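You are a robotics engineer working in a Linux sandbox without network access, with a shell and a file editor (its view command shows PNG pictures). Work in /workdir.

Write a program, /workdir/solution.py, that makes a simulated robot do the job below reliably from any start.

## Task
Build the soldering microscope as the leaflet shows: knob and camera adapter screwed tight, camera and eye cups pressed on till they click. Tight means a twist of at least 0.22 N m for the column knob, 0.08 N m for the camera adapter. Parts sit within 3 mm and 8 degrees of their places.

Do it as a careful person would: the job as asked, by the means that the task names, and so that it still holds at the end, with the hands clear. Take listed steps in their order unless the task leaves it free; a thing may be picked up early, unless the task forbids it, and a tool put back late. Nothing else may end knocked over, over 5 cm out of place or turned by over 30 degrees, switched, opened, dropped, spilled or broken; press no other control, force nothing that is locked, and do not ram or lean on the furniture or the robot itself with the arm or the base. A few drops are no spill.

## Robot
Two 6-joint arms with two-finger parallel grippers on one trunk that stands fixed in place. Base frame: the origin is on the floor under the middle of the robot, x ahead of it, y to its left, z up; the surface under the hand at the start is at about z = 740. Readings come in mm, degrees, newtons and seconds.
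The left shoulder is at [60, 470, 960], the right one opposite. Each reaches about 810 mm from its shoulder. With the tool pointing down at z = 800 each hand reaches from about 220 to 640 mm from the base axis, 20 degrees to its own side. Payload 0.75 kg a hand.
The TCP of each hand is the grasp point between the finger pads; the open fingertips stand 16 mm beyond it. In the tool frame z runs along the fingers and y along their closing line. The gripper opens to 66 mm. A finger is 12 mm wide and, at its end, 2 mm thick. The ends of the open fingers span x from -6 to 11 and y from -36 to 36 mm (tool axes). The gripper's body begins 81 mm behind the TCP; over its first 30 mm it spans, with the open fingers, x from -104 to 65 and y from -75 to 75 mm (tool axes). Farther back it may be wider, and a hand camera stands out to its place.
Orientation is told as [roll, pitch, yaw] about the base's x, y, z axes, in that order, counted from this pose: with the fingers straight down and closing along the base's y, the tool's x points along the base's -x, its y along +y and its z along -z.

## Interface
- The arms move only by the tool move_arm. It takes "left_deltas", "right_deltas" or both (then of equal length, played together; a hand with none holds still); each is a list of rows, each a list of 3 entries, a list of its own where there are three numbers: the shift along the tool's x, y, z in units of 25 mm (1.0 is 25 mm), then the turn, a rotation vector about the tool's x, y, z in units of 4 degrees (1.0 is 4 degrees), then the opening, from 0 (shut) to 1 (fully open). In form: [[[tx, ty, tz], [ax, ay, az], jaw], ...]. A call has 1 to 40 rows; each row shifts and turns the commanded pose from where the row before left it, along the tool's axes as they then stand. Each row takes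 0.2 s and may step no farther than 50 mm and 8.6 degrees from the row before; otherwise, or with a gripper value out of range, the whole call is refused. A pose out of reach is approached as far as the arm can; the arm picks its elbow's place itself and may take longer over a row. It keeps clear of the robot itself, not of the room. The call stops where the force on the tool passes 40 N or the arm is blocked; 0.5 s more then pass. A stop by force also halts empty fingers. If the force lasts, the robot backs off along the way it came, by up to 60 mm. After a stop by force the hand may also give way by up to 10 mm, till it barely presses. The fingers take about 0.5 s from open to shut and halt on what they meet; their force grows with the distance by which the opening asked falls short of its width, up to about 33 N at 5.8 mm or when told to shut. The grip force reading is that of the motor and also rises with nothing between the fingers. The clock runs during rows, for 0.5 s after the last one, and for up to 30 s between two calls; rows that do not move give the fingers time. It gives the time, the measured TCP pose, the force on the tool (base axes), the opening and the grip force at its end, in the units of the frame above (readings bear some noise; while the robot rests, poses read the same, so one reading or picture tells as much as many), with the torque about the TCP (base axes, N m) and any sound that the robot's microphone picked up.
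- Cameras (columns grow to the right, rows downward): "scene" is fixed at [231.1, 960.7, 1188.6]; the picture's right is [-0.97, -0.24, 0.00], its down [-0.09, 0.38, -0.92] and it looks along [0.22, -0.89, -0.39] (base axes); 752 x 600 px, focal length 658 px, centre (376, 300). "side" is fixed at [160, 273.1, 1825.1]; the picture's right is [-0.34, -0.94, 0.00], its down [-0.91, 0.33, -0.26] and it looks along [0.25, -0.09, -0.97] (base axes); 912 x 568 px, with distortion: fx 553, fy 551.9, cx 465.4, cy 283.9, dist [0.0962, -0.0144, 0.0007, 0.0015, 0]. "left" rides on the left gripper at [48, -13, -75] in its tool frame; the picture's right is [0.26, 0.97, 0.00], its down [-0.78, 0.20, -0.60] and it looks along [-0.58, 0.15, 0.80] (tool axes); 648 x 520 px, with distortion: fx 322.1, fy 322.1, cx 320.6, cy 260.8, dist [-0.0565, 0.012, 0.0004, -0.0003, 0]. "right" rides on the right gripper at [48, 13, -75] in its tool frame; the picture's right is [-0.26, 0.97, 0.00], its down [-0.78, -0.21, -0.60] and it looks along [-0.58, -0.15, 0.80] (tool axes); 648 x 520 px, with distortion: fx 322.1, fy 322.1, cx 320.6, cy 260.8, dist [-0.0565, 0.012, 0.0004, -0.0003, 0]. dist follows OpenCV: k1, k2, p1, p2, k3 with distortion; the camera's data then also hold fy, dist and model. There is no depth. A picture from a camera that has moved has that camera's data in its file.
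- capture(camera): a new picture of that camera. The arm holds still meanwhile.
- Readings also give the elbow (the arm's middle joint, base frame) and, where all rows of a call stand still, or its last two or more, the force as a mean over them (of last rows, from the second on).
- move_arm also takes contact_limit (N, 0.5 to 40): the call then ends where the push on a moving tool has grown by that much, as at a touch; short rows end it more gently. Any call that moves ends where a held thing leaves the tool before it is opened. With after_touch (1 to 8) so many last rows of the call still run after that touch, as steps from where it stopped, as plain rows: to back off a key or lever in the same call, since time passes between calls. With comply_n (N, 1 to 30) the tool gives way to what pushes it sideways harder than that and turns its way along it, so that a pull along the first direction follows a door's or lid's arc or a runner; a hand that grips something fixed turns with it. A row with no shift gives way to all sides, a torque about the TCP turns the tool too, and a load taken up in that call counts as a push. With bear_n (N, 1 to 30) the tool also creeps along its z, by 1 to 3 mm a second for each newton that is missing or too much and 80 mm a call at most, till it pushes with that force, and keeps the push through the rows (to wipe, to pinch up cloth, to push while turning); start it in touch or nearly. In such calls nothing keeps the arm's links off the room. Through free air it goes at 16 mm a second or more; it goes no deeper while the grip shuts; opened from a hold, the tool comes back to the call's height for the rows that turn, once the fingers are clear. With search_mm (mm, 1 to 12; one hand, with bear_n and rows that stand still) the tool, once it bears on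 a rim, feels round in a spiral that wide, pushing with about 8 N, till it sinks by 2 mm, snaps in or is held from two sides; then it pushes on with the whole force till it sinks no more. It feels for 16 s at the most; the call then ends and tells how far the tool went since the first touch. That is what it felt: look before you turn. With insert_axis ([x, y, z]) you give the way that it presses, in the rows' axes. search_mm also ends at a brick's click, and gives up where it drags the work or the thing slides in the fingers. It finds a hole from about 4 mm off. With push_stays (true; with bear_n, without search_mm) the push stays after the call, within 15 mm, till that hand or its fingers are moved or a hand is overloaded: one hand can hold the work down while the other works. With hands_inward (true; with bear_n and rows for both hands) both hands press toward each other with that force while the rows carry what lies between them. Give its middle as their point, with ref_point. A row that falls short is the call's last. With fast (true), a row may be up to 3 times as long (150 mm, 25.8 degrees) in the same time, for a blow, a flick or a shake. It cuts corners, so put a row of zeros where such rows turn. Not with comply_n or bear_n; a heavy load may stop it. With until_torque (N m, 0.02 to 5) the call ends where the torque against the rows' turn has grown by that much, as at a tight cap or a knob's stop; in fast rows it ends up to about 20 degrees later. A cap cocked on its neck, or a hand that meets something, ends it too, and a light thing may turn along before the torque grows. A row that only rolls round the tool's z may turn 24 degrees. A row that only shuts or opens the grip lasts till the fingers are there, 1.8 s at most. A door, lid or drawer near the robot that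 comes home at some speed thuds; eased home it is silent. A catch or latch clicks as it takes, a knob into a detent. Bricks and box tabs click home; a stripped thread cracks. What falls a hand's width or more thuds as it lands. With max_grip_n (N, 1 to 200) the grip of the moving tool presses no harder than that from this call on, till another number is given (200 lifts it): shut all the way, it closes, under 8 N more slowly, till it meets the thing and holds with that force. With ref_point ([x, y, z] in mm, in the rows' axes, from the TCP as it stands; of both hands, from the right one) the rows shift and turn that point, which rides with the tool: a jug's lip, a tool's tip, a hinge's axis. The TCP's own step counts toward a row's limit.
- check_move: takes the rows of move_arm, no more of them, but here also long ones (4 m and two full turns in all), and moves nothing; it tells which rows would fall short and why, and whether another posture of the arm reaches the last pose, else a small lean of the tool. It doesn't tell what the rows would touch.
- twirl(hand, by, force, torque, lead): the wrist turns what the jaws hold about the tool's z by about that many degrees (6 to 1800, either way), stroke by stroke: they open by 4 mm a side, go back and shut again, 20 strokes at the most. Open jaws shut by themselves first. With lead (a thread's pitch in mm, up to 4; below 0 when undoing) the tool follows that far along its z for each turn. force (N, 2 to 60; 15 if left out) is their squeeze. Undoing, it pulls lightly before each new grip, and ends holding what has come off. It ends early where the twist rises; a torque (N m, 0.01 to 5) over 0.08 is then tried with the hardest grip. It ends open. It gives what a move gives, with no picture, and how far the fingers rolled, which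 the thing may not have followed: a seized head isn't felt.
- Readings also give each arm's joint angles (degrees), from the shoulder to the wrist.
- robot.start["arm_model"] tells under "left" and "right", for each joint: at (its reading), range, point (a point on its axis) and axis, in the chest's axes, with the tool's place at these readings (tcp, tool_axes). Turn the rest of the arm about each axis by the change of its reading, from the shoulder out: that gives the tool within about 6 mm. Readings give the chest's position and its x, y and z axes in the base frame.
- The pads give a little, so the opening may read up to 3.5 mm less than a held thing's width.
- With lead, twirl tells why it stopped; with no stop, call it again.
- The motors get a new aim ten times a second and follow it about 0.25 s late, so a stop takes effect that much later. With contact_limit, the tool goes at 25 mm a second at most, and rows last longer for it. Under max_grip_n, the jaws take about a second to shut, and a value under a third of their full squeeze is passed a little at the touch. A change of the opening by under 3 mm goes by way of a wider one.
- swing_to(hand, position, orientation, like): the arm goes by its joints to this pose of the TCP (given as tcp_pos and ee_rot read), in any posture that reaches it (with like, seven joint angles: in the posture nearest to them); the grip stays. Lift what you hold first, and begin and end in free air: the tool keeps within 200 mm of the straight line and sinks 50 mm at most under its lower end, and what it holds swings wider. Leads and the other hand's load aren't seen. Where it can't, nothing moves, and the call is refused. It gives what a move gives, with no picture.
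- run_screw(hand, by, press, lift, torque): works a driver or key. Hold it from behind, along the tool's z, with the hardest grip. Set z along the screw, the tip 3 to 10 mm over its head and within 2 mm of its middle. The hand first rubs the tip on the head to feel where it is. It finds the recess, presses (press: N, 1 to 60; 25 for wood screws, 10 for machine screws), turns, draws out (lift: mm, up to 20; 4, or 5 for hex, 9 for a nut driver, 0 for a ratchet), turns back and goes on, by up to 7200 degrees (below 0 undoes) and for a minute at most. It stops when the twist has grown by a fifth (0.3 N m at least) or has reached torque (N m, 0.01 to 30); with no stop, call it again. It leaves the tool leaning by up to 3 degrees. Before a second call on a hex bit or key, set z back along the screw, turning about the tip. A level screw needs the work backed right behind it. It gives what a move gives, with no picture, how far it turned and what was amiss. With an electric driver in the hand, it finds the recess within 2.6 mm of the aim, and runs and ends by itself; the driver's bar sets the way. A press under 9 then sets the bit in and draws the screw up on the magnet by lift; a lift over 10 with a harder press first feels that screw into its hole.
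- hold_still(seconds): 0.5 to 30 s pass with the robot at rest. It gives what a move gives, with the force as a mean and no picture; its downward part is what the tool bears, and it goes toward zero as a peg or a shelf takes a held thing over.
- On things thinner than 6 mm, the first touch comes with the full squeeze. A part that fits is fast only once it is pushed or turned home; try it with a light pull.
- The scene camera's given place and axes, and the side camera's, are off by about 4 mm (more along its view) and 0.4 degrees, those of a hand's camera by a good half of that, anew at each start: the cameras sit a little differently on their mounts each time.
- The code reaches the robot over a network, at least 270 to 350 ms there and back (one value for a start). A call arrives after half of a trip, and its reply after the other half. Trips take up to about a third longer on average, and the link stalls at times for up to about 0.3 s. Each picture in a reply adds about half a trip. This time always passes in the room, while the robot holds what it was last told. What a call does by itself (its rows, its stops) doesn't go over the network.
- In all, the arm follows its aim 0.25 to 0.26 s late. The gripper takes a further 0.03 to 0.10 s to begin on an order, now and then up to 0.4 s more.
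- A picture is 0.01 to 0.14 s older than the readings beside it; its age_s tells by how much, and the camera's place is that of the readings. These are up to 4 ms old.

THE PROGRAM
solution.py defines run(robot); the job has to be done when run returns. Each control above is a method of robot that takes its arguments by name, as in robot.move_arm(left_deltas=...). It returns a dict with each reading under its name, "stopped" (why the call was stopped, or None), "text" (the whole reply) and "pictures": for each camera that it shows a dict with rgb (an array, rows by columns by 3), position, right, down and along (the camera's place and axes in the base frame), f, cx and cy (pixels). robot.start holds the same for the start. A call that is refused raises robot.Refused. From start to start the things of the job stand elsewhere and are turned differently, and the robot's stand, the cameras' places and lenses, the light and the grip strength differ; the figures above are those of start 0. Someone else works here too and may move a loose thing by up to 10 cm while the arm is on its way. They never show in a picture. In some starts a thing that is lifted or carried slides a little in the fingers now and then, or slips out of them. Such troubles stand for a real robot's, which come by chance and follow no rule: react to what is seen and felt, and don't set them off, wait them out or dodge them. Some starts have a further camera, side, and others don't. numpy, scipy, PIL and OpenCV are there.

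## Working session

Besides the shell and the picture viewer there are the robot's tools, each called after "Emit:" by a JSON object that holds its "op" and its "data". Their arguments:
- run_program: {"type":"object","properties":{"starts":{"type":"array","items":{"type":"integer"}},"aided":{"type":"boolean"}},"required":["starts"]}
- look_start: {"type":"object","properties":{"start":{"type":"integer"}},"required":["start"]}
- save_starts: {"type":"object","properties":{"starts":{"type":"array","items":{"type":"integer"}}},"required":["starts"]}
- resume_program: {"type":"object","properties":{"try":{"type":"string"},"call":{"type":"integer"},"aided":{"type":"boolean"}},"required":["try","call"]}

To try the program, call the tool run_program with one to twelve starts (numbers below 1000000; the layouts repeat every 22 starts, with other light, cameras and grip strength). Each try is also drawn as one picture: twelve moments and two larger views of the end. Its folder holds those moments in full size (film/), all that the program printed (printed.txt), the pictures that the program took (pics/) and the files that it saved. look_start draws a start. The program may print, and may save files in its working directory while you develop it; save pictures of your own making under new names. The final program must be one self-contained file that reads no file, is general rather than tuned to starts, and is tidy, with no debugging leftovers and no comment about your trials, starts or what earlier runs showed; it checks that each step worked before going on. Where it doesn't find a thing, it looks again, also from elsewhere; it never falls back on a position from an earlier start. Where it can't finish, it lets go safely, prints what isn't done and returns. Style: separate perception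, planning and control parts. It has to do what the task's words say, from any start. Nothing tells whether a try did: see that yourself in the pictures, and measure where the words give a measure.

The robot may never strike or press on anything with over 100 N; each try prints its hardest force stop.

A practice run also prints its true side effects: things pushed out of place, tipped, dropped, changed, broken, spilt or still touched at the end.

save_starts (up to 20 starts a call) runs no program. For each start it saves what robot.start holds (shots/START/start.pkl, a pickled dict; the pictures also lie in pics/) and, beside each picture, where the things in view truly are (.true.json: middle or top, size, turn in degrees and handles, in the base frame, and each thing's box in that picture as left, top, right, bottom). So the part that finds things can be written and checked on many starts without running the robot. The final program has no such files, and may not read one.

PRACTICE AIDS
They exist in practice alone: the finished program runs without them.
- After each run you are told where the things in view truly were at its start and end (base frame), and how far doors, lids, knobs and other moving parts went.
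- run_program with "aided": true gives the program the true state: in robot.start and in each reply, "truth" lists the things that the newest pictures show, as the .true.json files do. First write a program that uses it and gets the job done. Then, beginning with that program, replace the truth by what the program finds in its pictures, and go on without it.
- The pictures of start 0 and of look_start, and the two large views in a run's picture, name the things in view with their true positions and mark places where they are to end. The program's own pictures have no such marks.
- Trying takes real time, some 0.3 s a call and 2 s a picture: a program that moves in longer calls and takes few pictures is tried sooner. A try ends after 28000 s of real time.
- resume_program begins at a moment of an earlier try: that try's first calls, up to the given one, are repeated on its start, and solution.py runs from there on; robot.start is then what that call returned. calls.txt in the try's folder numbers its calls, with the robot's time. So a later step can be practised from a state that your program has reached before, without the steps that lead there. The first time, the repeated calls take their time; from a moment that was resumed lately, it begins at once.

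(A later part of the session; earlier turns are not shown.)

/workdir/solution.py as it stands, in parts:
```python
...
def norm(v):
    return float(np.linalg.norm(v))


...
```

Emit:
{"op": "run_program", "data": {"starts": [110,111,112,113,117,118,119,122,123,126,130,131], "aided": false}}

```text
start 110: the program ran to its end; ended at 2676 s after 926 calls; force stops 0; side effects: none; picture: runs/032_start110/film.png
truly, at the start (base frame, mm): blue stage plate middle [357.0, 371.0, 753.0], turned 28.0 degrees; stage clip middle [332.0, 176.0, 751.0], turned 105.0 degrees; stage clip middle [326.0, 296.0, 757.0], turned -107.0 degrees; yellow spot lamp middle [375.0, 21.0, 782.0], turned -38.0 degrees; yellow spot lamp middle [478.0, -109.0, 782.0], turned 167.0 degrees; ring light middle [560.0, 255.0, 761.0], turned -90.0 degrees; red guard lens middle [508.0, -192.0, 758.0], turned -90.0 degrees; brass spacer sleeve middle [522.0, -314.0, 760.0], turned 173.0 degrees; focus arm middle [528.0, 455.0, 770.0], turned 8.0 degrees; black column washer middle [372.0, -222.0, 758.0], turned -90.0 degrees; zoom body middle [693.0, -143.0, 779.0], turned -169.0 degrees; prism head middle [642.0, -252.0, 781.0], turned -5.0 degrees; eyepiece middle [360.0, 113.0, 773.0], turned 1.0 degrees; eyepiece middle [317.0, -50.0, 764.0], turned -147.0 degrees; column knob middle [411.0, -140.0, 761.0], turned -156.0 degrees; camera adapter middle [574.0, -96.0, 768.0], turned -129.0 degrees
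truly, at the end (base frame, mm): blue stage plate middle [503.0, 39.0, 767.0], turned 90.0 degrees; stage clip middle [526.0, 5.0, 775.0], turned -90.0 degrees; stage clip middle [526.0, 73.0, 775.0], turned -89.0 degrees; yellow spot lamp middle [504.0, 105.0, 800.0], turned -90.0 degrees; yellow spot lamp middle [503.0, -27.0, 800.0], turned 89.0 degrees; ring light middle [541.0, 39.0, 871.0], turned -90.0 degrees; red guard lens middle [503.0, 39.0, 874.0], turned -151.0 degrees; brass spacer sleeve middle [601.0, 39.0, 894.0], turned 129.0 degrees; focus arm middle [544.0, 38.0, 927.0], turned -89.0 degrees; black column washer middle [602.0, 38.0, 951.0], turned -144.0 degrees; zoom body middle [504.0, 38.0, 930.0], turned -146.0 degrees; prism head middle [497.0, 37.0, 993.0], turned -88.0 degrees; eyepiece middle [470.0, 69.0, 1021.0], turned -107.0 degrees; eyepiece middle [472.0, 3.0, 1021.0], turned 123.0 degrees; column knob middle [601.0, 39.0, 965.0], turned 175.0 degrees; camera adapter middle [516.0, 38.0, 1012.0], turned -134.0 degrees
Trying again: the stage clip is not where it was.
The microscope is built.

start 111: the program ran to its end; ended at 2953 s after 1002 calls; force stops 0; side effects: none; picture: runs/032_start111/film.png
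truly, at the start (base frame, mm): blue stage plate middle [387.0, 394.0, 753.0], turned 170.0 degrees; stage clip middle [341.0, 242.0, 753.0], turned 132.0 degrees; stage clip middle [320.0, 67.0, 751.0], turned -128.0 degrees; yellow spot lamp middle [451.0, 201.0, 782.0], turned -71.0 degrees; yellow spot lamp middle [532.0, -209.0, 782.0], turned 165.0 degrees; ring light middle [594.0, 189.0, 761.0], turned -96.0 degrees; red guard lens middle [442.0, -126.0, 758.0], turned -37.0 degrees; brass spacer sleeve middle [521.0, -104.0, 760.0], turned 127.0 degrees; focus arm middle [560.0, 421.0, 771.0], turned 23.0 degrees; black column washer middle [372.0, -222.0, 758.0], turned -90.0 degrees; zoom body middle [632.0, -133.0, 788.0], turned 178.0 degrees; prism head middle [658.0, -218.0, 781.0], turned -177.0 degrees; eyepiece middle [315.0, 172.0, 764.0], turned -10.0 degrees; eyepiece middle [531.0, -439.0, 765.0], turned -8.0 degrees; column knob middle [467.0, -352.0, 761.0], turned -9.0 degrees; camera adapter middle [644.0, -348.0, 768.0], turned 149.0 degrees
truly, at the end (base frame, mm): blue stage plate middle [504.0, 39.0, 767.0], turned -90.0 degrees; stage clip middle [528.0, 4.0, 775.0], turned -90.0 degrees; stage clip middle [527.0, 72.0, 775.0], turned -89.0 degrees; yellow spot lamp middle [504.0, 104.0, 800.0], turned -90.0 degrees; yellow spot lamp middle [504.0, -27.0, 800.0], turned 89.0 degrees; ring light middle [542.0, 38.0, 871.0], turned -90.0 degrees; red guard lens middle [504.0, 38.0, 874.0], turned 53.0 degrees; brass spacer sleeve middle [602.0, 38.0, 894.0], turned -60.0 degrees; focus arm middle [545.0, 37.0, 927.0], turned -88.0 degrees; black column washer middle [602.0, 38.0, 951.0], turned 22.0 degrees; zoom body middle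 [505.0, 35.0, 930.0], turned -87.0 degrees; prism head middle [498.0, 35.0, 993.0], turned -88.0 degrees; eyepiece middle [473.0, 1.0, 1021.0], turned 112.0 degrees; eyepiece middle [470.0, 66.0, 1021.0], turned -47.0 degrees; column knob middle [602.0, 38.0, 965.0], turned 2.0 degrees; camera adapter middle [517.0, 36.0, 1012.0], turned 149.0 degrees
The microscope is built.

start 112: the program ran to its end; ended at 2665 s after 911 calls; force stops 0; side effects: none; picture: runs/032_start112/film.png
truly, at the start (base frame, mm): blue stage plate middle [370.0, 323.0, 753.0], turned -119.0 degrees; stage clip middle [346.0, 186.0, 757.0], turned -50.0 degrees; stage clip middle [373.0, -89.0, 757.0], turned 4.0 degrees; yellow spot lamp middle [675.0, 124.0, 773.0], turned -134.0 degrees; yellow spot lamp middle [692.0, -379.0, 773.0], turned -73.0 degrees; ring light middle [560.0, 155.0, 761.0], turned -90.0 degrees; red guard lens middle [334.0, -471.0, 755.0], turned 69.0 degrees; brass spacer sleeve middle [351.0, -167.0, 760.0], turned 67.0 degrees; focus arm middle [558.0, 321.0, 771.0], turned -60.0 degrees; black column washer middle [372.0, -322.0, 758.0], turned -90.0 degrees; zoom body middle [615.0, -210.0, 788.0], turned -90.0 degrees; prism head middle [595.0, -332.0, 781.0], turned -110.0 degrees; eyepiece middle [312.0, -385.0, 764.0], turned -170.0 degrees; eyepiece middle [503.0, -338.0, 773.0], turned -176.0 degrees; column knob middle [380.0, -262.0, 761.0], turned -47.0 degrees; camera adapter middle [312.0, -299.0, 759.0], turned 10.0 degrees
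truly, at the end (base frame, mm): blue stage plate middle [504.0, -59.0, 767.0], turned -90.0 degrees; stage clip middle [527.0, -26.0, 775.0], turned -90.0 degrees; stage clip middle [527.0, -93.0, 775.0], turned -91.0 degrees; yellow spot lamp middle [504.0, 6.0, 800.0], turned -90.0 degrees; yellow spot lamp middle [504.0, -125.0, 800.0], turned 91.0 degrees; ring light middle [542.0, -60.0, 871.0], turned -90.0 degrees; red guard lens middle [504.0, -61.0, 874.0], turned -109.0 degrees; brass spacer sleeve middle [602.0, -60.0, 894.0], turned -163.0 degrees; focus arm middle [545.0, -60.0, 927.0], turned -89.0 degrees; black column washer middle [602.0, -60.0, 951.0], turned -150.0 degrees; zoom body middle [504.0, -61.0, 930.0], turned -91.0 degrees; prism head middle [497.0, -61.0, 993.0], turned -88.0 degrees; eyepiece middle [470.0, -29.0, 1020.0], turned -17.0 degrees; eyepiece middle [472.0, -95.0, 1020.0], turned -49.0 degrees; column knob middle [602.0, -60.0, 965.0], turned -155.0 degrees; camera adapter middle [517.0, -61.0, 1012.0], turned -50.0 degrees
The microscope is built.

start 113: the program ran to its end; ended at 3014 s after 1013 calls; force stops 0; side effects: none; picture: runs/032_start113/film.png
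truly, at the start (base frame, mm): blue stage plate middle [463.0, 192.0, 753.0], turned 105.0 degrees; stage clip middle [372.0, 223.0, 747.0], turned -85.0 degrees; stage clip middle [367.0, 100.0, 748.0], turned 13.0 degrees; yellow spot lamp middle [417.0, -9.0, 782.0], turned -113.0 degrees; yellow spot lamp middle [475.0, -501.0, 782.0], turned 95.0 degrees; ring light middle [655.0, 97.0, 761.0], turned -163.0 degrees; red guard lens middle [402.0, -163.0, 758.0], turned -32.0 degrees; brass spacer sleeve middle [579.0, -454.0, 760.0], turned -110.0 degrees; focus arm middle [621.0, 296.0, 770.0], turned -75.0 degrees; black column washer middle [422.0, -372.0, 758.0], turned -90.0 degrees; zoom body middle [688.0, -271.0, 788.0], turned 141.0 degrees; prism head middle [679.0, -474.0, 781.0], turned -158.0 degrees; eyepiece middle [370.0, -326.0, 764.0], turned -39.0 degrees; eyepiece middle [498.0, -233.0, 773.0], turned -73.0 degrees; column knob middle [372.0, -248.0, 756.0], turned -80.0 degrees; camera adapter middle [440.0, -442.0, 768.0], turned -107.0 degrees
truly, at the end (base frame, mm): blue stage plate middle [554.0, -110.0, 767.0], turned 90.0 degrees; stage clip middle [577.0, -76.0, 775.0], turned -90.0 degrees; stage clip middle [578.0, -144.0, 775.0], turned -90.0 degrees; yellow spot lamp middle [555.0, -44.0, 800.0], turned -91.0 degrees; yellow spot lamp middle [555.0, -176.0, 800.0], turned 89.0 degrees; ring light middle [592.0, -109.0, 871.0], turned -91.0 degrees; red guard lens middle [555.0, -109.0, 874.0], turned -99.0 degrees; brass spacer sleeve middle [652.0, -110.0, 894.0], turned -130.0 degrees; focus arm middle [596.0, -110.0, 927.0], turned -91.0 degrees; black column washer middle [653.0, -111.0, 951.0], turned 132.0 degrees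; zoom body middle [555.0, -109.0, 930.0], turned 77.0 degrees; prism head middle [548.0, -109.0, 993.0], turned -89.0 degrees; eyepiece middle [522.0, -77.0, 1020.0], turned 170.0 degrees; eyepiece middle [522.0, -143.0, 1020.0], turned 56.0 degrees; column knob middle [652.0, -110.0, 965.0], turned 68.0 degrees; camera adapter middle [567.0, -109.0, 1012.0], turned -99.0 degrees
Trying again: the fingers do not get round the stage clip.
Trying again: the stage clip is not where it was.
The microscope is built.

start 117: the program ran to its end; ended at 2357 s after 798 calls; force stops 0; side effects: none; picture: runs/032_start117/film.png
truly, at the start (base frame, mm): blue stage plate middle [321.0, 376.0, 753.0], turned 12.0 degrees; stage clip middle [340.0, 297.0, 757.0], turned 29.0 degrees; stage clip middle [463.0, -96.0, 757.0], turned 60.0 degrees; yellow spot lamp middle [527.0, 169.0, 782.0], turned -10.0 degrees; yellow spot lamp middle [354.0, 158.0, 782.0], turned -21.0 degrees; ring light middle [510.0, 255.0, 761.0], turned -90.0 degrees; red guard lens middle [294.0, -20.0, 758.0], turned 125.0 degrees; brass spacer sleeve middle [596.0, -272.0, 760.0], turned -123.0 degrees; focus arm middle [459.0, 459.0, 769.0], turned 16.0 degrees; black column washer middle [322.0, -222.0, 758.0], turned -90.0 degrees; zoom body middle [565.0, -110.0, 788.0], turned -90.0 degrees; prism head middle [353.0, -424.0, 772.0], turned -127.0 degrees; eyepiece middle [278.0, 127.0, 764.0], turned 170.0 degrees; eyepiece middle [383.0, -246.0, 773.0], turned 139.0 degrees; column knob middle [472.0, -268.0, 761.0], turned -97.0 degrees; camera adapter middle [589.0, -206.0, 768.0], turned -142.0 degrees
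truly, at the end (base frame, mm): blue stage plate middle [455.0, 41.0, 767.0], turned 90.0 degrees; stage clip middle [478.0, 6.0, 775.0], turned -90.0 degrees; stage clip middle [478.0, 74.0, 775.0], turned -90.0 degrees; yellow spot lamp middle [455.0, 106.0, 800.0], turned -92.0 degrees; yellow spot lamp middle [455.0, -26.0, 800.0], turned 91.0 degrees; ring light middle [493.0, 40.0, 871.0], turned -90.0 degrees; red guard lens middle [455.0, 40.0, 874.0], turned -113.0 degrees; brass spacer sleeve middle [553.0, 40.0, 894.0], turned 178.0 degrees; focus arm middle [496.0, 40.0, 927.0], turned -89.0 degrees; black column washer middle [553.0, 40.0, 951.0], turned 27.0 degrees; zoom body middle [456.0, 39.0, 930.0], turned -103.0 degrees; prism head middle [448.0, 39.0, 993.0], turned -89.0 degrees; eyepiece middle [422.0, 71.0, 1020.0], turned -122.0 degrees; eyepiece middle [423.0, 6.0, 1020.0], turned 137.0 degrees; column knob middle [553.0, 40.0, 965.0], turned -169.0 degrees; camera adapter middle [468.0, 39.0, 1012.0], turned -151.0 degrees
The microscope is built.

start 118: the program ran to its end; ended at 2600 s after 857 calls; force stops 0; side effects: none; picture: runs/032_start118/film.png
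truly, at the start (base frame, mm): blue stage plate middle [310.0, 164.0, 753.0], turned -85.0 degrees; stage clip middle [271.0, -152.0, 752.0], turned -108.0 degrees; stage clip middle [612.0, -85.0, 757.0], turned 104.0 degrees; yellow spot lamp middle [421.0, 30.0, 782.0], turned -135.0 degrees; yellow spot lamp middle [663.0, -310.0, 773.0], turned -118.0 degrees; ring light middle [542.0, 47.0, 761.0], turned 133.0 degrees; red guard lens middle [430.0, -443.0, 758.0], turned 54.0 degrees; brass spacer sleeve middle [467.0, -517.0, 760.0], turned 7.0 degrees; focus arm middle [499.0, 233.0, 768.0], turned 163.0 degrees; black column washer middle [322.0, -472.0, 758.0], turned -90.0 degrees; zoom body middle [635.0, -431.0, 779.0], turned -103.0 degrees; prism head middle [541.0, -462.0, 781.0], turned 89.0 degrees; eyepiece middle [514.0, -80.0, 773.0], turned -166.0 degrees; eyepiece middle [486.0, -739.0, 755.0], turned -175.0 degrees; column knob middle [678.0, -528.0, 752.0], turned -28.0 degrees; camera adapter middle [580.0, -578.0, 768.0], turned -167.0 degrees
truly, at the end (base frame, mm): blue stage plate middle [454.0, -210.0, 767.0], turned -90.0 degrees; stage clip middle [477.0, -244.0, 775.0], turned -90.0 degrees; stage clip middle [477.0, -176.0, 775.0], turned -90.0 degrees; yellow spot lamp middle [454.0, -276.0, 800.0], turned 90.0 degrees; yellow spot lamp middle [454.0, -145.0, 800.0], turned -90.0 degrees; ring light middle [492.0, -212.0, 871.0], turned -89.0 degrees; red guard lens middle [454.0, -212.0, 874.0], turned 119.0 degrees; brass spacer sleeve middle [552.0, -210.0, 894.0], turned 24.0 degrees; focus arm middle [495.0, -212.0, 927.0], turned -89.0 degrees; black column washer middle [552.0, -211.0, 951.0], turned 41.0 degrees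; zoom body middle [455.0, -213.0, 930.0], turned -30.0 degrees; prism head middle [448.0, -213.0, 993.0], turned -87.0 degrees; eyepiece middle [420.0, -181.0, 1020.0], turned 120.0 degrees; eyepiece middle [423.0, -247.0, 1020.0], turned -119.0 degrees; column knob middle [552.0, -210.0, 965.0], turned -35.0 degrees; camera adapter middle [467.0, -212.0, 1012.0], turned -140.0 degrees
Trying again: the eyepiece is not where it was.
The microscope is built.

start 119: the program ran to its end; ended at 2474 s after 851 calls; force stops 0; side effects: none; picture: runs/032_start119/film.png
truly, at the start (base frame, mm): blue stage plate middle [326.0, 212.0, 753.0], turned 4.0 degrees; stage clip middle [264.0, 284.0, 748.0], turned -28.0 degrees; stage clip middle [350.0, 125.0, 757.0], turned 161.0 degrees; yellow spot lamp middle [398.0, 308.0, 782.0], turned 99.0 degrees; yellow spot lamp middle [494.0, 109.0, 782.0], turned -42.0 degrees; ring light middle [510.0, 205.0, 761.0], turned -90.0 degrees; red guard lens middle [559.0, -418.0, 756.0], turned -107.0 degrees; brass spacer sleeve middle [460.0, -354.0, 760.0], turned 106.0 degrees; focus arm middle [588.0, 420.0, 769.0], turned 176.0 degrees; black column washer middle [322.0, -272.0, 758.0], turned -90.0 degrees; zoom body middle [598.0, -149.0, 788.0], turned -90.0 degrees; prism head middle [558.0, -276.0, 781.0], turned -124.0 degrees; eyepiece middle [381.0, -318.0, 773.0], turned 83.0 degrees; eyepiece middle [277.0, 51.0, 764.0], turned -50.0 degrees; column knob middle [309.0, -204.0, 761.0], turned 42.0 degrees; camera adapter middle [402.0, -494.0, 759.0], turned -167.0 degrees
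truly, at the end (base frame, mm): blue stage plate middle [453.0, -11.0, 767.0], turned 90.0 degrees; stage clip middle [476.0, 24.0, 775.0], turned -90.0 degrees; stage clip middle [476.0, -44.0, 775.0], turned -90.0 degrees; yellow spot lamp middle [453.0, -77.0, 800.0], turned 90.0 degrees; yellow spot lamp middle [453.0, 55.0, 800.0], turned -89.0 degrees; ring light middle [491.0, -11.0, 871.0], turned -90.0 degrees; red guard lens middle [453.0, -11.0, 874.0], turned 47.0 degrees; brass spacer sleeve middle [551.0, -11.0, 894.0], turned 92.0 degrees; focus arm middle [494.0, -12.0, 927.0], turned -89.0 degrees; black column washer middle [551.0, -11.0, 951.0], turned 46.0 degrees; zoom body middle [454.0, -13.0, 930.0], turned -67.0 degrees; prism head middle [446.0, -13.0, 993.0], turned -88.0 degrees; eyepiece middle [421.0, -46.0, 1020.0], turned 72.0 degrees; eyepiece middle [420.0, 19.0, 1020.0], turned 13.0 degrees; column knob middle [551.0, -11.0, 965.0], turned 119.0 degrees; camera adapter middle [466.0, -12.0, 1012.0], turned 10.0 degrees
The microscope is built.

start 122: the program ran to its end; ended at 2274 s after 750 calls; force stops 0; side effects: none; picture: runs/032_start122/film.png
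truly, at the start (base frame, mm): blue stage plate middle [314.0, 388.0, 753.0], turned 153.0 degrees; stage clip middle [550.0, 459.0, 748.0], turned 115.0 degrees; stage clip middle [594.0, 201.0, 748.0], turned 2.0 degrees; yellow spot lamp middle [269.0, -87.0, 782.0], turned 56.0 degrees; yellow spot lamp middle [381.0, -167.0, 782.0], turned 157.0 degrees; ring light middle [460.0, 205.0, 761.0], turned -90.0 degrees; red guard lens middle [347.0, -377.0, 758.0], turned -58.0 degrees; brass spacer sleeve middle [423.0, -354.0, 760.0], turned 120.0 degrees; focus arm middle [463.0, 325.0, 771.0], turned -90.0 degrees; black column washer middle [272.0, -272.0, 758.0], turned -90.0 degrees; zoom body middle [308.0, -171.0, 788.0], turned 165.0 degrees; prism head middle [518.0, -331.0, 781.0], turned -89.0 degrees; eyepiece middle [417.0, -298.0, 773.0], turned 92.0 degrees; eyepiece middle [277.0, 44.0, 773.0], turned 59.0 degrees; column knob middle [314.0, -479.0, 752.0], turned -97.0 degrees; camera adapter middle [447.0, -448.0, 756.0], turned -178.0 degrees
truly, at the end (base frame, mm): blue stage plate middle [403.0, -11.0, 767.0], turned -90.0 degrees; stage clip middle [427.0, 24.0, 775.0], turned -90.0 degrees; stage clip middle [426.0, -45.0, 775.0], turned -90.0 degrees; yellow spot lamp middle [404.0, 56.0, 800.0], turned -91.0 degrees; yellow spot lamp middle [404.0, -76.0, 800.0], turned 88.0 degrees; ring light middle [441.0, -10.0, 871.0], turned -90.0 degrees; red guard lens middle [404.0, -10.0, 874.0], turned 50.0 degrees; brass spacer sleeve middle [502.0, -11.0, 894.0], turned 118.0 degrees; focus arm middle [445.0, -10.0, 927.0], turned -91.0 degrees; black column washer middle [502.0, -11.0, 951.0], turned -156.0 degrees; zoom body middle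 [404.0, -10.0, 930.0], turned 3.0 degrees; prism head middle [397.0, -9.0, 993.0], turned -92.0 degrees; eyepiece middle [370.0, -41.0, 1020.0], turned 89.0 degrees; eyepiece middle [373.0, 25.0, 1020.0], turned 29.0 degrees; column knob middle [502.0, -11.0, 965.0], turned 170.0 degrees; camera adapter middle [416.0, -10.0, 1012.0], turned -54.0 degrees
The microscope is built.

start 123: the program ran to its end; ended at 2846 s after 991 calls; force stops 0; side effects: none; picture: runs/032_start123/film.png
truly, at the start (base frame, mm): blue stage plate middle [328.0, 231.0, 753.0], turned -63.0 degrees; stage clip middle [386.0, 118.0, 757.0], turned -75.0 degrees; stage clip middle [274.0, 4.0, 748.0], turned 161.0 degrees; yellow spot lamp middle [411.0, 32.0, 782.0], turned 166.0 degrees; yellow spot lamp middle [320.0, -199.0, 782.0], turned -65.0 degrees; ring light middle [510.0, 105.0, 761.0], turned -90.0 degrees; red guard lens middle [717.0, -356.0, 750.0], turned 169.0 degrees; brass spacer sleeve middle [280.0, -471.0, 757.0], turned 122.0 degrees; focus arm middle [457.0, 277.0, 771.0], turned -162.0 degrees; black column washer middle [322.0, -372.0, 758.0], turned -90.0 degrees; zoom body middle [401.0, -296.0, 788.0], turned -134.0 degrees; prism head middle [571.0, -502.0, 781.0], turned -2.0 degrees; eyepiece middle [643.0, -286.0, 764.0], turned 95.0 degrees; eyepiece middle [293.0, -568.0, 764.0], turned 4.0 degrees; column knob middle [576.0, -301.0, 761.0], turned -109.0 degrees; camera adapter middle [493.0, -366.0, 768.0], turned 2.0 degrees
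truly, at the end (base frame, mm): blue stage plate middle [453.0, -110.0, 767.0], turned -90.0 degrees; stage clip middle [477.0, -76.0, 775.0], turned -90.0 degrees; stage clip middle [476.0, -144.0, 775.0], turned -88.0 degrees; yellow spot lamp middle [454.0, -44.0, 800.0], turned -90.0 degrees; yellow spot lamp middle [453.0, -175.0, 800.0], turned 90.0 degrees; ring light middle [491.0, -110.0, 871.0], turned -89.0 degrees; red guard lens middle [453.0, -111.0, 874.0], turned -128.0 degrees; brass spacer sleeve middle [551.0, -110.0, 894.0], turned 45.0 degrees; focus arm middle [494.0, -110.0, 927.0], turned -90.0 degrees; black column washer middle [552.0, -110.0, 951.0], turned -151.0 degrees; zoom body middle [453.0, -110.0, 930.0], turned 87.0 degrees; prism head middle [446.0, -110.0, 993.0], turned -90.0 degrees; eyepiece middle [421.0, -77.0, 1020.0], turned 5.0 degrees; eyepiece middle [420.0, -143.0, 1020.0], turned -47.0 degrees; column knob middle [551.0, -110.0, 965.0], turned -155.0 degrees; camera adapter middle [466.0, -110.0, 1012.0], turned 139.0 degrees
Trying again: the stage plate slipped from the fingers.
Trying again: the stage plate slipped from the fingers.
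Trying again: the spot lamp has slipped from the fingers.
Trying again: the zoom body is not where it was.
Trying again: the right arm cannot reach that far.
The microscope is built.

start 126: the program ran to its end; ended at 3347 s after 1122 calls; force stops 0; side effects: none; picture: runs/032_start126/film.png
truly, at the start (base frame, mm): blue stage plate middle [469.0, 419.0, 753.0], turned -118.0 degrees; stage clip middle [408.0, 67.0, 757.0], turned 73.0 degrees; stage clip middle [363.0, 333.0, 748.0], turned 20.0 degrees; yellow spot lamp middle [784.0, 450.0, 751.0], turned 83.0 degrees; yellow spot lamp middle [696.0, -395.0, 755.0], turned -148.0 degrees; ring light middle [610.0, 255.0, 761.0], turned -90.0 degrees; red guard lens middle [558.0, -192.0, 758.0], turned -90.0 degrees; brass spacer sleeve middle [365.0, -174.0, 751.0], turned -80.0 degrees; focus arm middle [620.0, 460.0, 769.0], turned 169.0 degrees; black column washer middle [422.0, -222.0, 758.0], turned -90.0 degrees; zoom body middle [696.0, -135.0, 788.0], turned -124.0 degrees; prism head middle [671.0, -251.0, 781.0], turned 22.0 degrees; eyepiece middle [535.0, -95.0, 773.0], turned -155.0 degrees; eyepiece middle [473.0, -202.0, 773.0], turned -143.0 degrees; column knob middle [555.0, -262.0, 761.0], turned 131.0 degrees; camera adapter middle [544.0, -391.0, 756.0], turned -178.0 degrees
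truly, at the end (base frame, mm): blue stage plate middle [555.0, 40.0, 767.0], turned 90.0 degrees; stage clip middle [578.0, 74.0, 775.0], turned -90.0 degrees; stage clip middle [578.0, 6.0, 775.0], turned -90.0 degrees; yellow spot lamp middle [555.0, 107.0, 800.0], turned -90.0 degrees; yellow spot lamp middle [555.0, -26.0, 800.0], turned 90.0 degrees; ring light middle [593.0, 40.0, 871.0], turned -91.0 degrees; red guard lens middle [555.0, 41.0, 874.0], turned -140.0 degrees; brass spacer sleeve middle [653.0, 40.0, 894.0], turned 28.0 degrees; focus arm middle [596.0, 40.0, 927.0], turned -91.0 degrees; black column washer middle [654.0, 39.0, 951.0], turned 67.0 degrees; zoom body middle [556.0, 41.0, 930.0], turned -69.0 degrees; prism head middle [548.0, 42.0, 993.0], turned -92.0 degrees; eyepiece middle [524.0, 76.0, 1020.0], turned 122.0 degrees; eyepiece middle [521.0, 9.0, 1020.0], turned -44.0 degrees; column knob middle [653.0, 40.0, 965.0], turned 109.0 degrees; camera adapter middle [568.0, 41.0, 1012.0], turned 36.0 degrees
Trying again: the spot lamp is not where it was.
The microscope is built.

start 130: the program ran to its end; ended at 2837 s after 960 calls; force stops 0; side effects: none; picture: runs/032_start130/film.png
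truly, at the start (base frame, mm): blue stage plate middle [350.0, 343.0, 753.0], turned -173.0 degrees; stage clip middle [684.0, 318.0, 747.0], turned 93.0 degrees; stage clip middle [318.0, 208.0, 748.0], turned -4.0 degrees; yellow spot lamp middle [415.0, 241.0, 782.0], turned 87.0 degrees; yellow spot lamp middle [351.0, 73.0, 782.0], turned 132.0 degrees; ring light middle [560.0, 255.0, 761.0], turned -90.0 degrees; red guard lens middle [508.0, -192.0, 758.0], turned -90.0 degrees; brass spacer sleeve middle [373.0, -51.0, 760.0], turned 1.0 degrees; focus arm middle [523.0, 435.0, 771.0], turned 161.0 degrees; black column washer middle [372.0, -222.0, 758.0], turned -90.0 degrees; zoom body middle [590.0, -139.0, 788.0], turned 108.0 degrees; prism head middle [560.0, -324.0, 781.0], turned -111.0 degrees; eyepiece middle [463.0, -95.0, 773.0], turned 1.0 degrees; eyepiece middle [314.0, -149.0, 764.0], turned -97.0 degrees; column knob middle [422.0, -373.0, 757.0], turned 30.0 degrees; camera adapter middle [762.0, -306.0, 759.0], turned -12.0 degrees
truly, at the end (base frame, mm): blue stage plate middle [503.0, 39.0, 767.0], turned -90.0 degrees; stage clip middle [527.0, 73.0, 775.0], turned -90.0 degrees; stage clip middle [526.0, 5.0, 775.0], turned -90.0 degrees; yellow spot lamp middle [504.0, 105.0, 800.0], turned -89.0 degrees; yellow spot lamp middle [503.0, -27.0, 800.0], turned 90.0 degrees; ring light middle [541.0, 40.0, 871.0], turned -91.0 degrees; red guard lens middle [503.0, 41.0, 874.0], turned -1.0 degrees; brass spacer sleeve middle [601.0, 39.0, 894.0], turned -57.0 degrees; focus arm middle [544.0, 39.0, 927.0], turned -91.0 degrees; black column washer middle [602.0, 39.0, 951.0], turned -159.0 degrees; zoom body middle [504.0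, 39.0, 930.0], turned 156.0 degrees; prism head middle [496.0, 39.0, 993.0], turned -91.0 degrees; eyepiece middle [470.0, 7.0, 1021.0], turned 106.0 degrees; eyepiece middle [471.0, 73.0, 1021.0], turned -93.0 degrees; column knob middle [601.0, 39.0, 965.0], turned 125.0 degrees; camera adapter middle [516.0, 39.0, 1012.0], turned 60.0 degrees
Trying again: the ring light is not where it was.
Trying again: the left arm cannot reach that far.
The microscope is built.

start 131: the program ran to its end; ended at 2982 s after 1031 calls; force stops 0; side effects: none; picture: runs/032_start131/film.png
truly, at the start (base frame, mm): blue stage plate middle [385.0, 197.0, 753.0], turned -103.0 degrees; stage clip middle [459.0, 12.0, 757.0], turned -120.0 degrees; stage clip middle [532.0, 259.0, 757.0], turned 12.0 degrees; yellow spot lamp middle [369.0, 74.0, 773.0], turned -105.0 degrees; yellow spot lamp middle [513.0, -313.0, 782.0], turned 21.0 degrees; ring light middle [610.0, 105.0, 761.0], turned -90.0 degrees; red guard lens middle [540.0, -505.0, 758.0], turned -164.0 degrees; brass spacer sleeve middle [626.0, -386.0, 760.0], turned -25.0 degrees; focus arm middle [655.0, 262.0, 771.0], turned -52.0 degrees; black column washer middle [422.0, -372.0, 758.0], turned -90.0 degrees; zoom body middle [747.0, -238.0, 779.0], turned -2.0 degrees; prism head middle [598.0, -273.0, 781.0], turned 107.0 degrees; eyepiece middle [486.0, 102.0, 773.0], turned 170.0 degrees; eyepiece middle [427.0, -136.0, 773.0], turned 20.0 degrees; column knob middle [700.0, -370.0, 761.0], turned -33.0 degrees; camera adapter middle [779.0, -303.0, 759.0], turned -109.0 degrees
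truly, at the end (base frame, mm): blue stage plate middle [555.0, -111.0, 767.0], turned 90.0 degrees; stage clip middle [578.0, -144.0, 775.0], turned -91.0 degrees; stage clip middle [578.0, -76.0, 775.0], turned -90.0 degrees; yellow spot lamp middle [555.0, -44.0, 800.0], turned -91.0 degrees; yellow spot lamp middle [555.0, -176.0, 800.0], turned 90.0 degrees; ring light middle [593.0, -111.0, 871.0], turned -90.0 degrees; red guard lens middle [555.0, -111.0, 874.0], turned -114.0 degrees; brass spacer sleeve middle [653.0, -111.0, 894.0], turned -90.0 degrees; focus arm middle [596.0, -111.0, 927.0], turned -90.0 degrees; black column washer middle [654.0, -111.0, 951.0], turned -147.0 degrees; zoom body middle [556.0, -112.0, 930.0], turned 71.0 degrees; prism head middle [549.0, -112.0, 993.0], turned -90.0 degrees; eyepiece middle [522.0, -79.0, 1020.0], turned 153.0 degrees; eyepiece middle [523.0, -145.0, 1020.0], turned 159.0 degrees; column knob middle [653.0, -111.0, 965.0], turned -99.0 degrees; camera adapter middle [568.0, -112.0, 1012.0], turned -60.0 degrees
The microscope is built.
```

```bash
cd /workdir; cmp solution.py /tmp/solution_032.py && echo same; ls runs/032_start111; head -5 runs/032_start111/calls.txt; tail -5 runs/032_start111/calls.txt; ls runs/032_start111/pics | wc -l; ls runs/032_start111/pics | tail -8
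cat > dev/end032.txt <<'E'
110 503,39,767,90 526,5,775,-90 526,73,775,-89 504,105,800,-90 503,-27,800,89 541,39,871,-90 503,39,874,0 601,39,894,0 544,38,927,-89 602,38,951,0 504,38,930,0 497,37,993,-88 470,69,1021,0 472,3,1021,0 601,39,965,0 516,38,1012,0
111 504,39,767,-90 528,4,775,-90 527,72,775,-89 504,104,800,-90 504,-27,800,89 542,38,871,-90 504,38,874,0 602,38,894,0 545,37,927,-88 602,38,951,0 505,35,930,0 498,35,993,-88 473,1,1021,0 470,66,1021,0 602,38,965,0 517,36,1012,0
112 504,-59,767,-90 527,-26,775,-90 527,-93,775,-91 504,6,800,-90 504,-125,800,91 542,-60,871,-90 504,-61,874,0 602,-60,894,0 545,-60,927,-89 602,-60,951,0 504,-61,930,0 497,-61,993,-88 470,-29,1020,0 472,-95,1020,0 602,-60,965,0 517,-61,1012,0
113 554,-110,767,90 577,-76,775,-90 578,-144,775,-90 555,-44,800,-91 555,-176,800,89 592,-109,871,-91 555,-109,874,0 652,-110,894,0 596,-110,927,-91 653,-111,951,0 555,-109,930,0 548,-109,993,-89 522,-77,1020,0 522,-143,1020,0 652,-110,965,0 567,-109,1012,0
117 455,41,767,90 478,6,775,-90 478,74,775,-90 455,106,800,-92 455,-26,800,91 493,40,871,-90 455,40,874,0 553,40,894,0 496,40,927,-89 553,40,951,0 456,39,930,0 448,39,993,-89 422,71,1020,0 423,6,1020,0 553,40,965,0 468,39,1012,0
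118 454,-210,767,-90 477,-244,775,-90 477,-176,775,-90 454,-276,800,90 454,-145,800,-90 492,-212,871,-89 454,-212,874,0 552,-210,894,0 495,-212,927,-89 552,-211,951,0 455,-213,930,0 448,-213,993,-87 420,-181,1020,0 423,-247,1020,0 552,-210,965,0 467,-212,1012,0
119 453,-11,767,90 476,24,775,-90 476,-44,775,-90 453,-77,800,90 453,55,800,-89 491,-11,871,-90 453,-11,874,0 551,-11,894,0 494,-12,927,-89 551,-11,951,0 454,-13,930,0 446,-13,993,-88 421,-46,1020,0 420,19,1020,0 551,-11,965,0 466,-12,1012,0
122 403,-11,767,-90 427,24,775,-90 426,-45,775,-90 404,56,800,-91 404,-76,800,88 441,-10,871,-90 404,-10,874,0 502,-11,894,0 445,-10,927,-91 502,-11,951,0 404,-10,930,0 397,-9,993,-92 370,-41,1020,0 373,25,1020,0 502,-11,965,0 416,-10,1012,0
123 453,-110,767,-90 477,-76,775,-90 476,-144,775,-88 454,-44,800,-90 453,-175,800,90 491,-110,871,-89 453,-111,874,0 551,-110,894,0 494,-110,927,-90 552,-110,951,0 453,-110,930,0 446,-110,993,-90 421,-77,1020,0 420,-143,1020,0 551,-110,965,0 466,-110,1012,0
126 555,40,767,90 578,74,775,-90 578,6,775,-90 555,107,800,-90 555,-26,800,90 593,40,871,-91 555,41,874,0 653,40,894,0 596,40,927,-91 654,39,951,0 556,41,930,0 548,42,993,-92 524,76,1020,0 521,9,1020,0 653,40,965,0 568,41,1012,0
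130 503,39,767,-90 527,73,775,-90 526,5,775,-90 504,105,800,-89 503,-27,800,90 541,40,871,-91 503,41,874,0 601,39,894,0 544,39,927,-91 602,39,951,0 504,39,930,0 496,39,993,-91 470,7,1021,0 471,73,1021,0 601,39,965,0 516,39,1012,0
131 555,-111,767,90 578,-144,775,-91 578,-76,775,-90 555,-44,800,-91 555,-176,800,90 593,-111,871,-90 555,-111,874,0 653,-111,894,0 596,-111,927,-90 654,-111,951,0 556,-112,930,0 549,-112,993,-90 522,-79,1020,0 523,-145,1020,0 653,-111,965,0 568,-112,1012,0
E
cat > dev/endm.py <<'E'
import sys,numpy as np
names='plate clip clip lamp lamp ring lens sleeve focus washer zoom head eye eye knob adapter'.split()
N=dict(plate=(0,0,767),clip=(23.1,34,775),lamp=(0.2,65.8,800),ring=(37.9,0,871),lens=(0,0,874),sleeve=(98,0,894),focus=(41,0,927),washer=(98,0,951),zoom=(0,0,930),head=(-7.2,0,993),eye=(-33.0,33,1020.3),knob=(98,0,965),adapter=(12,0,1012))
for l in open(sys.argv[1]):
    s,*r=l.split(); P=np.array([x.split(',') for x in r],float); y0=P[0,1]
    Q=np.array([np.array(N[n])*[1,np.sign(p[1]-y0) or 1,1] for n,p in zip(names,P)])
    k=[0,1,2,3,4,7,14]; a,b=Q[k,:2]-Q[k,:2].mean(0),P[k,:2]-P[k,:2].mean(0)
    t=np.arctan2((a[:,0]*b[:,1]-a[:,1]*b[:,0]).sum(),(a*b).sum()); R=np.array([[np.cos(t),-np.sin(t)],[np.sin(t),np.cos(t)]])
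    D=np.c_[(P[:,:2]-P[k,:2].mean(0))@R-(Q[:,:2]-Q[k,:2].mean(0)),P[:,2]-Q[:,2]]; d=np.linalg.norm(D,axis=1)
    print(s,'stand %.1f'%np.degrees(t),'worst %.1f %-7s'%(d.max(),names[d.argmax()]),' '.join('%s(%.1f %.1f)'%(names[i],*D[i,:2]) for i in (6,8,10,11,12,13,15)),'yaw r/f/h',P[[5,8,11],3]+90)
E
python3 dev/endm.py dev/end032.txt
```

```text
same
calls.txt
film
film.png
pics
printed.txt
solution.py
1 6.6 s move_arm
2 9.4 s move_arm
3 9.7 s capture
4 13.0 s move_arm
5 13.3 s capture
998 2938.7 s move_arm
999 2939.0 s capture
1000 2939.6 s capture
1001 2947.1 s move_arm
1002 2952.8 s move_arm
734
994_right.json
994_right.png
995_left.json
995_left.png
997_right.json
997_right.png
998_left.json
998_left.png
110 stand -0.2 worst 3.9 eye     lens(-0.1 -0.1) focus(-0.1 -1.0) zoom(0.9 -1.1) head(1.1 -2.1) eye(-0.1 -3.2) eye(2.0 -3.2) adapter(0.9 -1.1) yaw r/f/h [0. 1. 2.]
111 stand -0.1 worst 5.5 eye     lens(-0.1 -0.3) focus(-0.1 -1.3) zoom(0.9 -3.3) head(1.1 -3.3) eye(2.0 -4.4) eye(-1.1 -5.4) adapter(0.9 -2.3) yaw r/f/h [0. 2. 2.]
112 stand -0.2 worst 2.9 eye     lens(0.1 -1.6) focus(0.1 -0.4) zoom(0.1 -1.6) head(0.3 -1.6) eye(-1.0 -2.7) eye(1.2 -2.7) adapter(1.1 -1.5) yaw r/f/h [0. 1. 2.]
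113 stand 0.1 worst 1.4 head    lens(0.7 1.1) focus(0.7 -0.0) zoom(0.7 1.1) head(0.9 1.1) eye(0.7 0.1) eye(0.6 0.1) adapter(0.7 1.0) yaw r/f/h [-1. -1.  1.]
117 stand -0.1 worst 2.3 eye     lens(0.1 -0.2) focus(0.1 -0.1) zoom(1.1 -1.2) head(0.3 -1.2) eye(0.0 -2.2) eye(1.1 -1.2) adapter(1.1 -1.2) yaw r/f/h [0. 1. 1.]
118 stand 0.1 worst 4.3 eye     lens(0.1 -1.8) focus(0.1 -1.9) zoom(1.1 -2.8) head(1.3 -2.8) eye(-0.9 -3.8) eye(2.0 -3.8) adapter(1.1 -1.8) yaw r/f/h [1. 1. 3.]
119 stand -0.1 worst 3.4 eye     lens(0.1 -0.3) focus(0.1 -1.3) zoom(1.1 -2.3) head(0.3 -2.3) eye(1.1 -2.4) eye(0.1 -3.4) adapter(1.1 -1.3) yaw r/f/h [0. 1. 2.]
122 stand -0.3 worst 3.2 eye     lens(0.4 0.4) focus(0.4 0.6) zoom(0.4 0.4) head(0.6 1.4) eye(-0.5 2.2) eye(2.2 2.2) adapter(0.4 0.5) yaw r/f/h [ 0. -1. -2.]
123 stand -0.3 worst 1.4 lens    lens(-0.2 -1.3) focus(-0.2 -0.1) zoom(-0.2 -0.3) head(0.0 -0.4) eye(0.6 -0.5) eye(-0.0 -0.5) adapter(0.8 -0.3) yaw r/f/h [1. 0. 0.]
126 stand -0.1 worst 3.4 eye     lens(0.1 0.8) focus(0.1 -0.1) zoom(1.1 0.8) head(0.3 1.8) eye(2.0 2.8) eye(-0.9 1.8) adapter(1.1 0.8) yaw r/f/h [-1. -1. -2.]
130 stand -0.3 worst 1.9 lens    lens(-0.2 1.8) focus(-0.2 0.0) zoom(0.8 -0.1) head(0.0 -0.2) eye(-0.1 0.7) eye(0.7 0.7) adapter(0.8 -0.1) yaw r/f/h [-1. -1. -1.]
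131 stand -0.2 worst 2.2 eye     lens(0.1 -0.7) focus(0.1 -0.5) zoom(1.1 -1.7) head(1.3 -1.7) eye(-0.0 -1.8) eye(1.2 -1.8) adapter(1.1 -1.7) yaw r/f/h [0. 0. 0.]
```

```bash
cd /workdir; python3 - <<'E'
import cv2,glob,numpy as np
tiles=[]
for d in sorted(glob.glob('runs/032_*')):
    f=sorted(glob.glob(d+'/pics/*.png'),key=lambda p:int(p.split('/')[-1].split('_')[0]))[-1]
    im=cv2.imread(f); im=cv2.resize(im[0:400,170:490],None,fx=1.0,fy=1.0)
    cv2.putText(im,d[-3:]+' '+f.split('/')[-1],(4,16),0,0.5,(0,255,255),1); tiles.append(im)
cv2.imwrite('view/a.png',np.vstack([np.hstack(tiles[i:i+4]) for i in (0,4,8)]))
E
```

```text
(no output)
```

View /workdir/view/a.png

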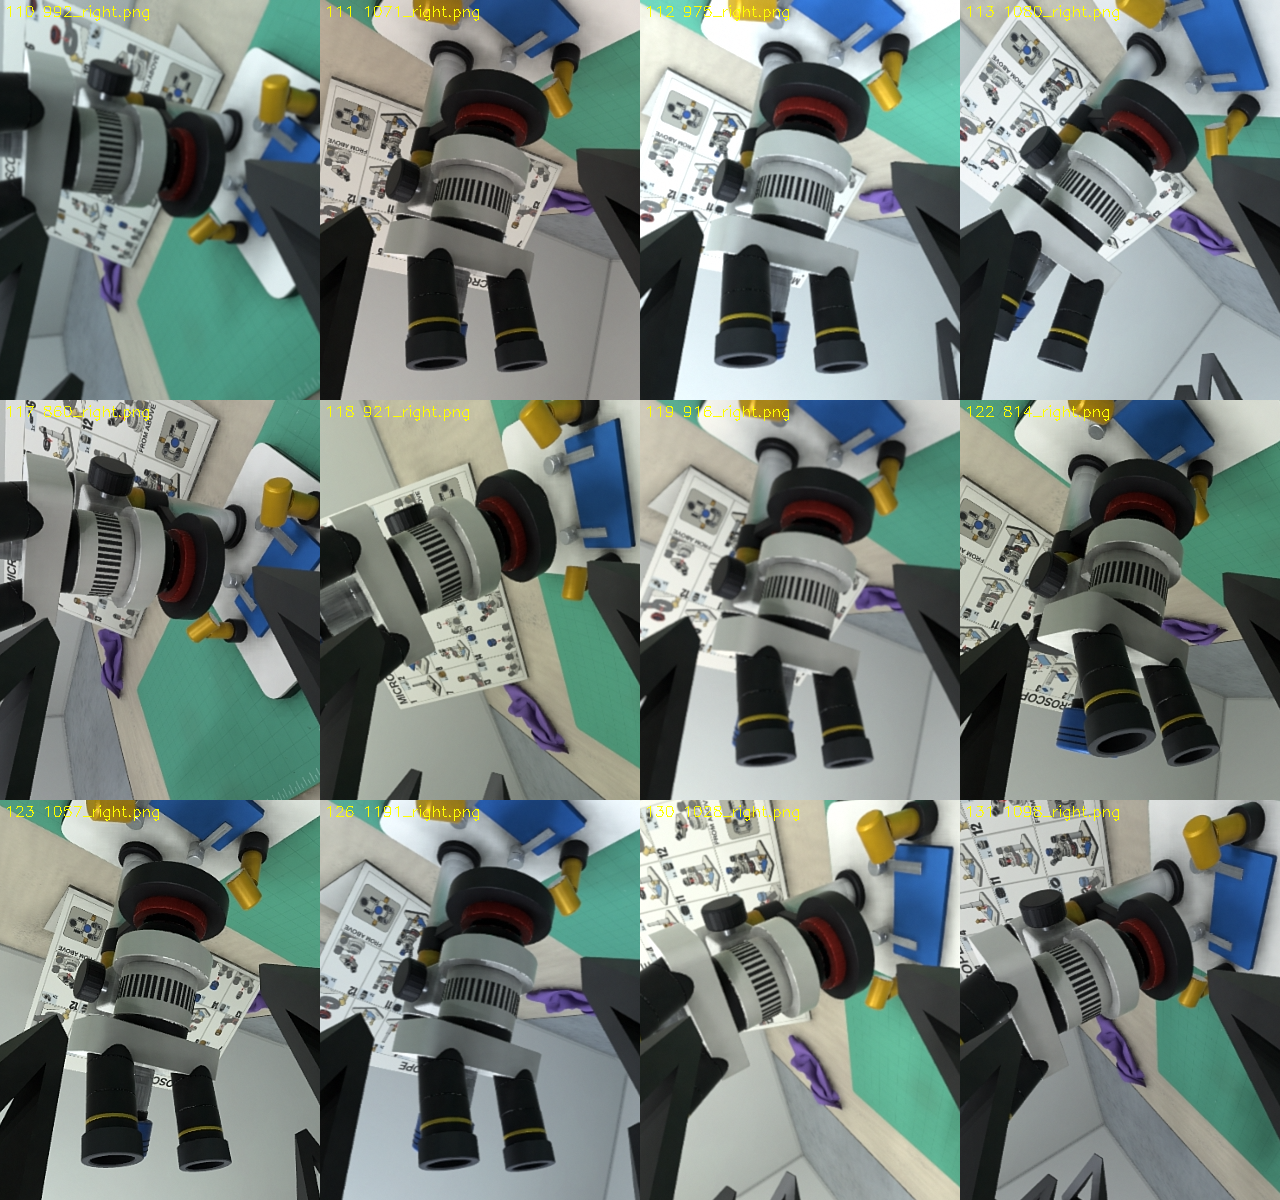

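```bash
cd /workdir; cat runs/032_start111/pics/998_left.json; ls runs/032_start111/pics | grep png | sort -n | head -8; ls runs/032_start111/pics | grep png | sort -n | tail -4; grep capture runs/032_start111/calls.txt | wc -l;  grep capture runs/032_start111/calls.txt | head -4; cat dev/yw.py; sed -n '/^# Places on the parts/,/^class Site/p' src/f_grasps.py | head -60
```

```text
{"position": [297.4, 63.2, 1132.6], "right": [0.5995, 0.5997, 0.5301], "down": [-0.1917, -0.5355, 0.8225], "along": [0.7772, -0.5947, -0.206], "f": 322.1, "cx": 320.6, "cy": 260.8, "fy": 322.1, "dist": [-0.0565, 0.012, 0.0004, -0.0003, 0], "model": "radial", "age_s": 0.035}000_left.png
000_right.png
000_scene.png
000_side.png
004_left.png
007_left.png
009_left.png
012_left.png
1060_left.png
1061_right.png
1070_left.png
1071_right.png
363
3 9.7 s capture
5 13.3 s capture
7 17.4 s capture
9 21.0 s capture
import sys,glob,pickle,re,numpy as np
# yw.py RUN: true yaws of stand / ring light / focus arm / head at the end of each step
for d in sorted(glob.glob(f'/workdir/runs/{sys.argv[1]}_start*'),key=lambda d:int(d.split('start')[1])):
    L=pickle.load(open(d+'/lite.pk','rb')); st=dict(l.split() for l in open(d+'/states.txt'))
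    def at(n,name,z=850):
        for i in range(n,max(n-40,0),-1):
            if L[i][0]=='capture':
                r=[t for t in L[i][2].get('truth') or [] if name in t['name'] and t['centre'][2]>z]
                if r: return r
    out=d[-7:]
    for k,n in st.items():
        if k not in sys.argv[2:]: continue
        n=int(n); p,r,f,h=(at(n,*a) for a in(('plate',763),('ring light',),('focus arm',),('prism',)))
        out+=f" | {k[:-4]}: "+' '.join(f"{(t[0]['yaw']+90+45)%90-45:3.0f}" if t else '  -' for t in(p,r,f))
        out+=(f" ({p[0]['centre'][0]:.0f},{p[0]['centre'][1]:.0f})" if p else '')
    print(out)
# Places on the parts that can swing on their seats, and the ways to push there to turn them anticlockwise.
POKES = {RING_LIGHT: [((0, 42, 8), (0, -1, 0))], FOCUS_ARM: [((0, 36.9, 9), (0, -1, 0))],
         HEAD: [((29, 36, 20), (-1, 0, 0)), ((-29, -36, 15), (1, 0, 0))]}


def pokes_at(point, way):
    """Poses of shut fingers whose foremost corner, along a way, is at a point."""
    axes = np.array([rot_z(turn) @ rot_y(-lean) @ TOOL_DOWN @ rot_z(roll)
                     for turn, lean, roll in itertools.product(range(0, 360, 20), range(20, 91, 10), range(0, 360, 45))])
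    ends = both_fingers(np.array([TIP_FRONT, TIP_BACK]) + (0, 1.4, 0), 0) @ axes.transpose(0, 2, 1)
    poses = np.array([pose(point - end[(end @ way).argmax()], turn) for end, turn in zip(ends, axes)])
    return Grips(poses, 0.0, costs=3 * (1 - axes[:, :, 2] @ way))


def likenesses(kind, where):
    """The turns, in a part's own frame, after which it looks the same; a round one's first has its y level."""
    start = math.degrees(math.atan2(where[2, 1], where[2, 0])) if kind.is_round else 0.0
    turns = [pose(rotation=rot_z(start + turn)) for turn in np.arange(0, 360, kind.period or 15)]
    flips = [pose(), pose(2 * kind.middle * UP, rot_x(180))][:1 + kind.reversible]
    return np.array([turn @ flip for flip in flips for turn in turns])


class Site:
```

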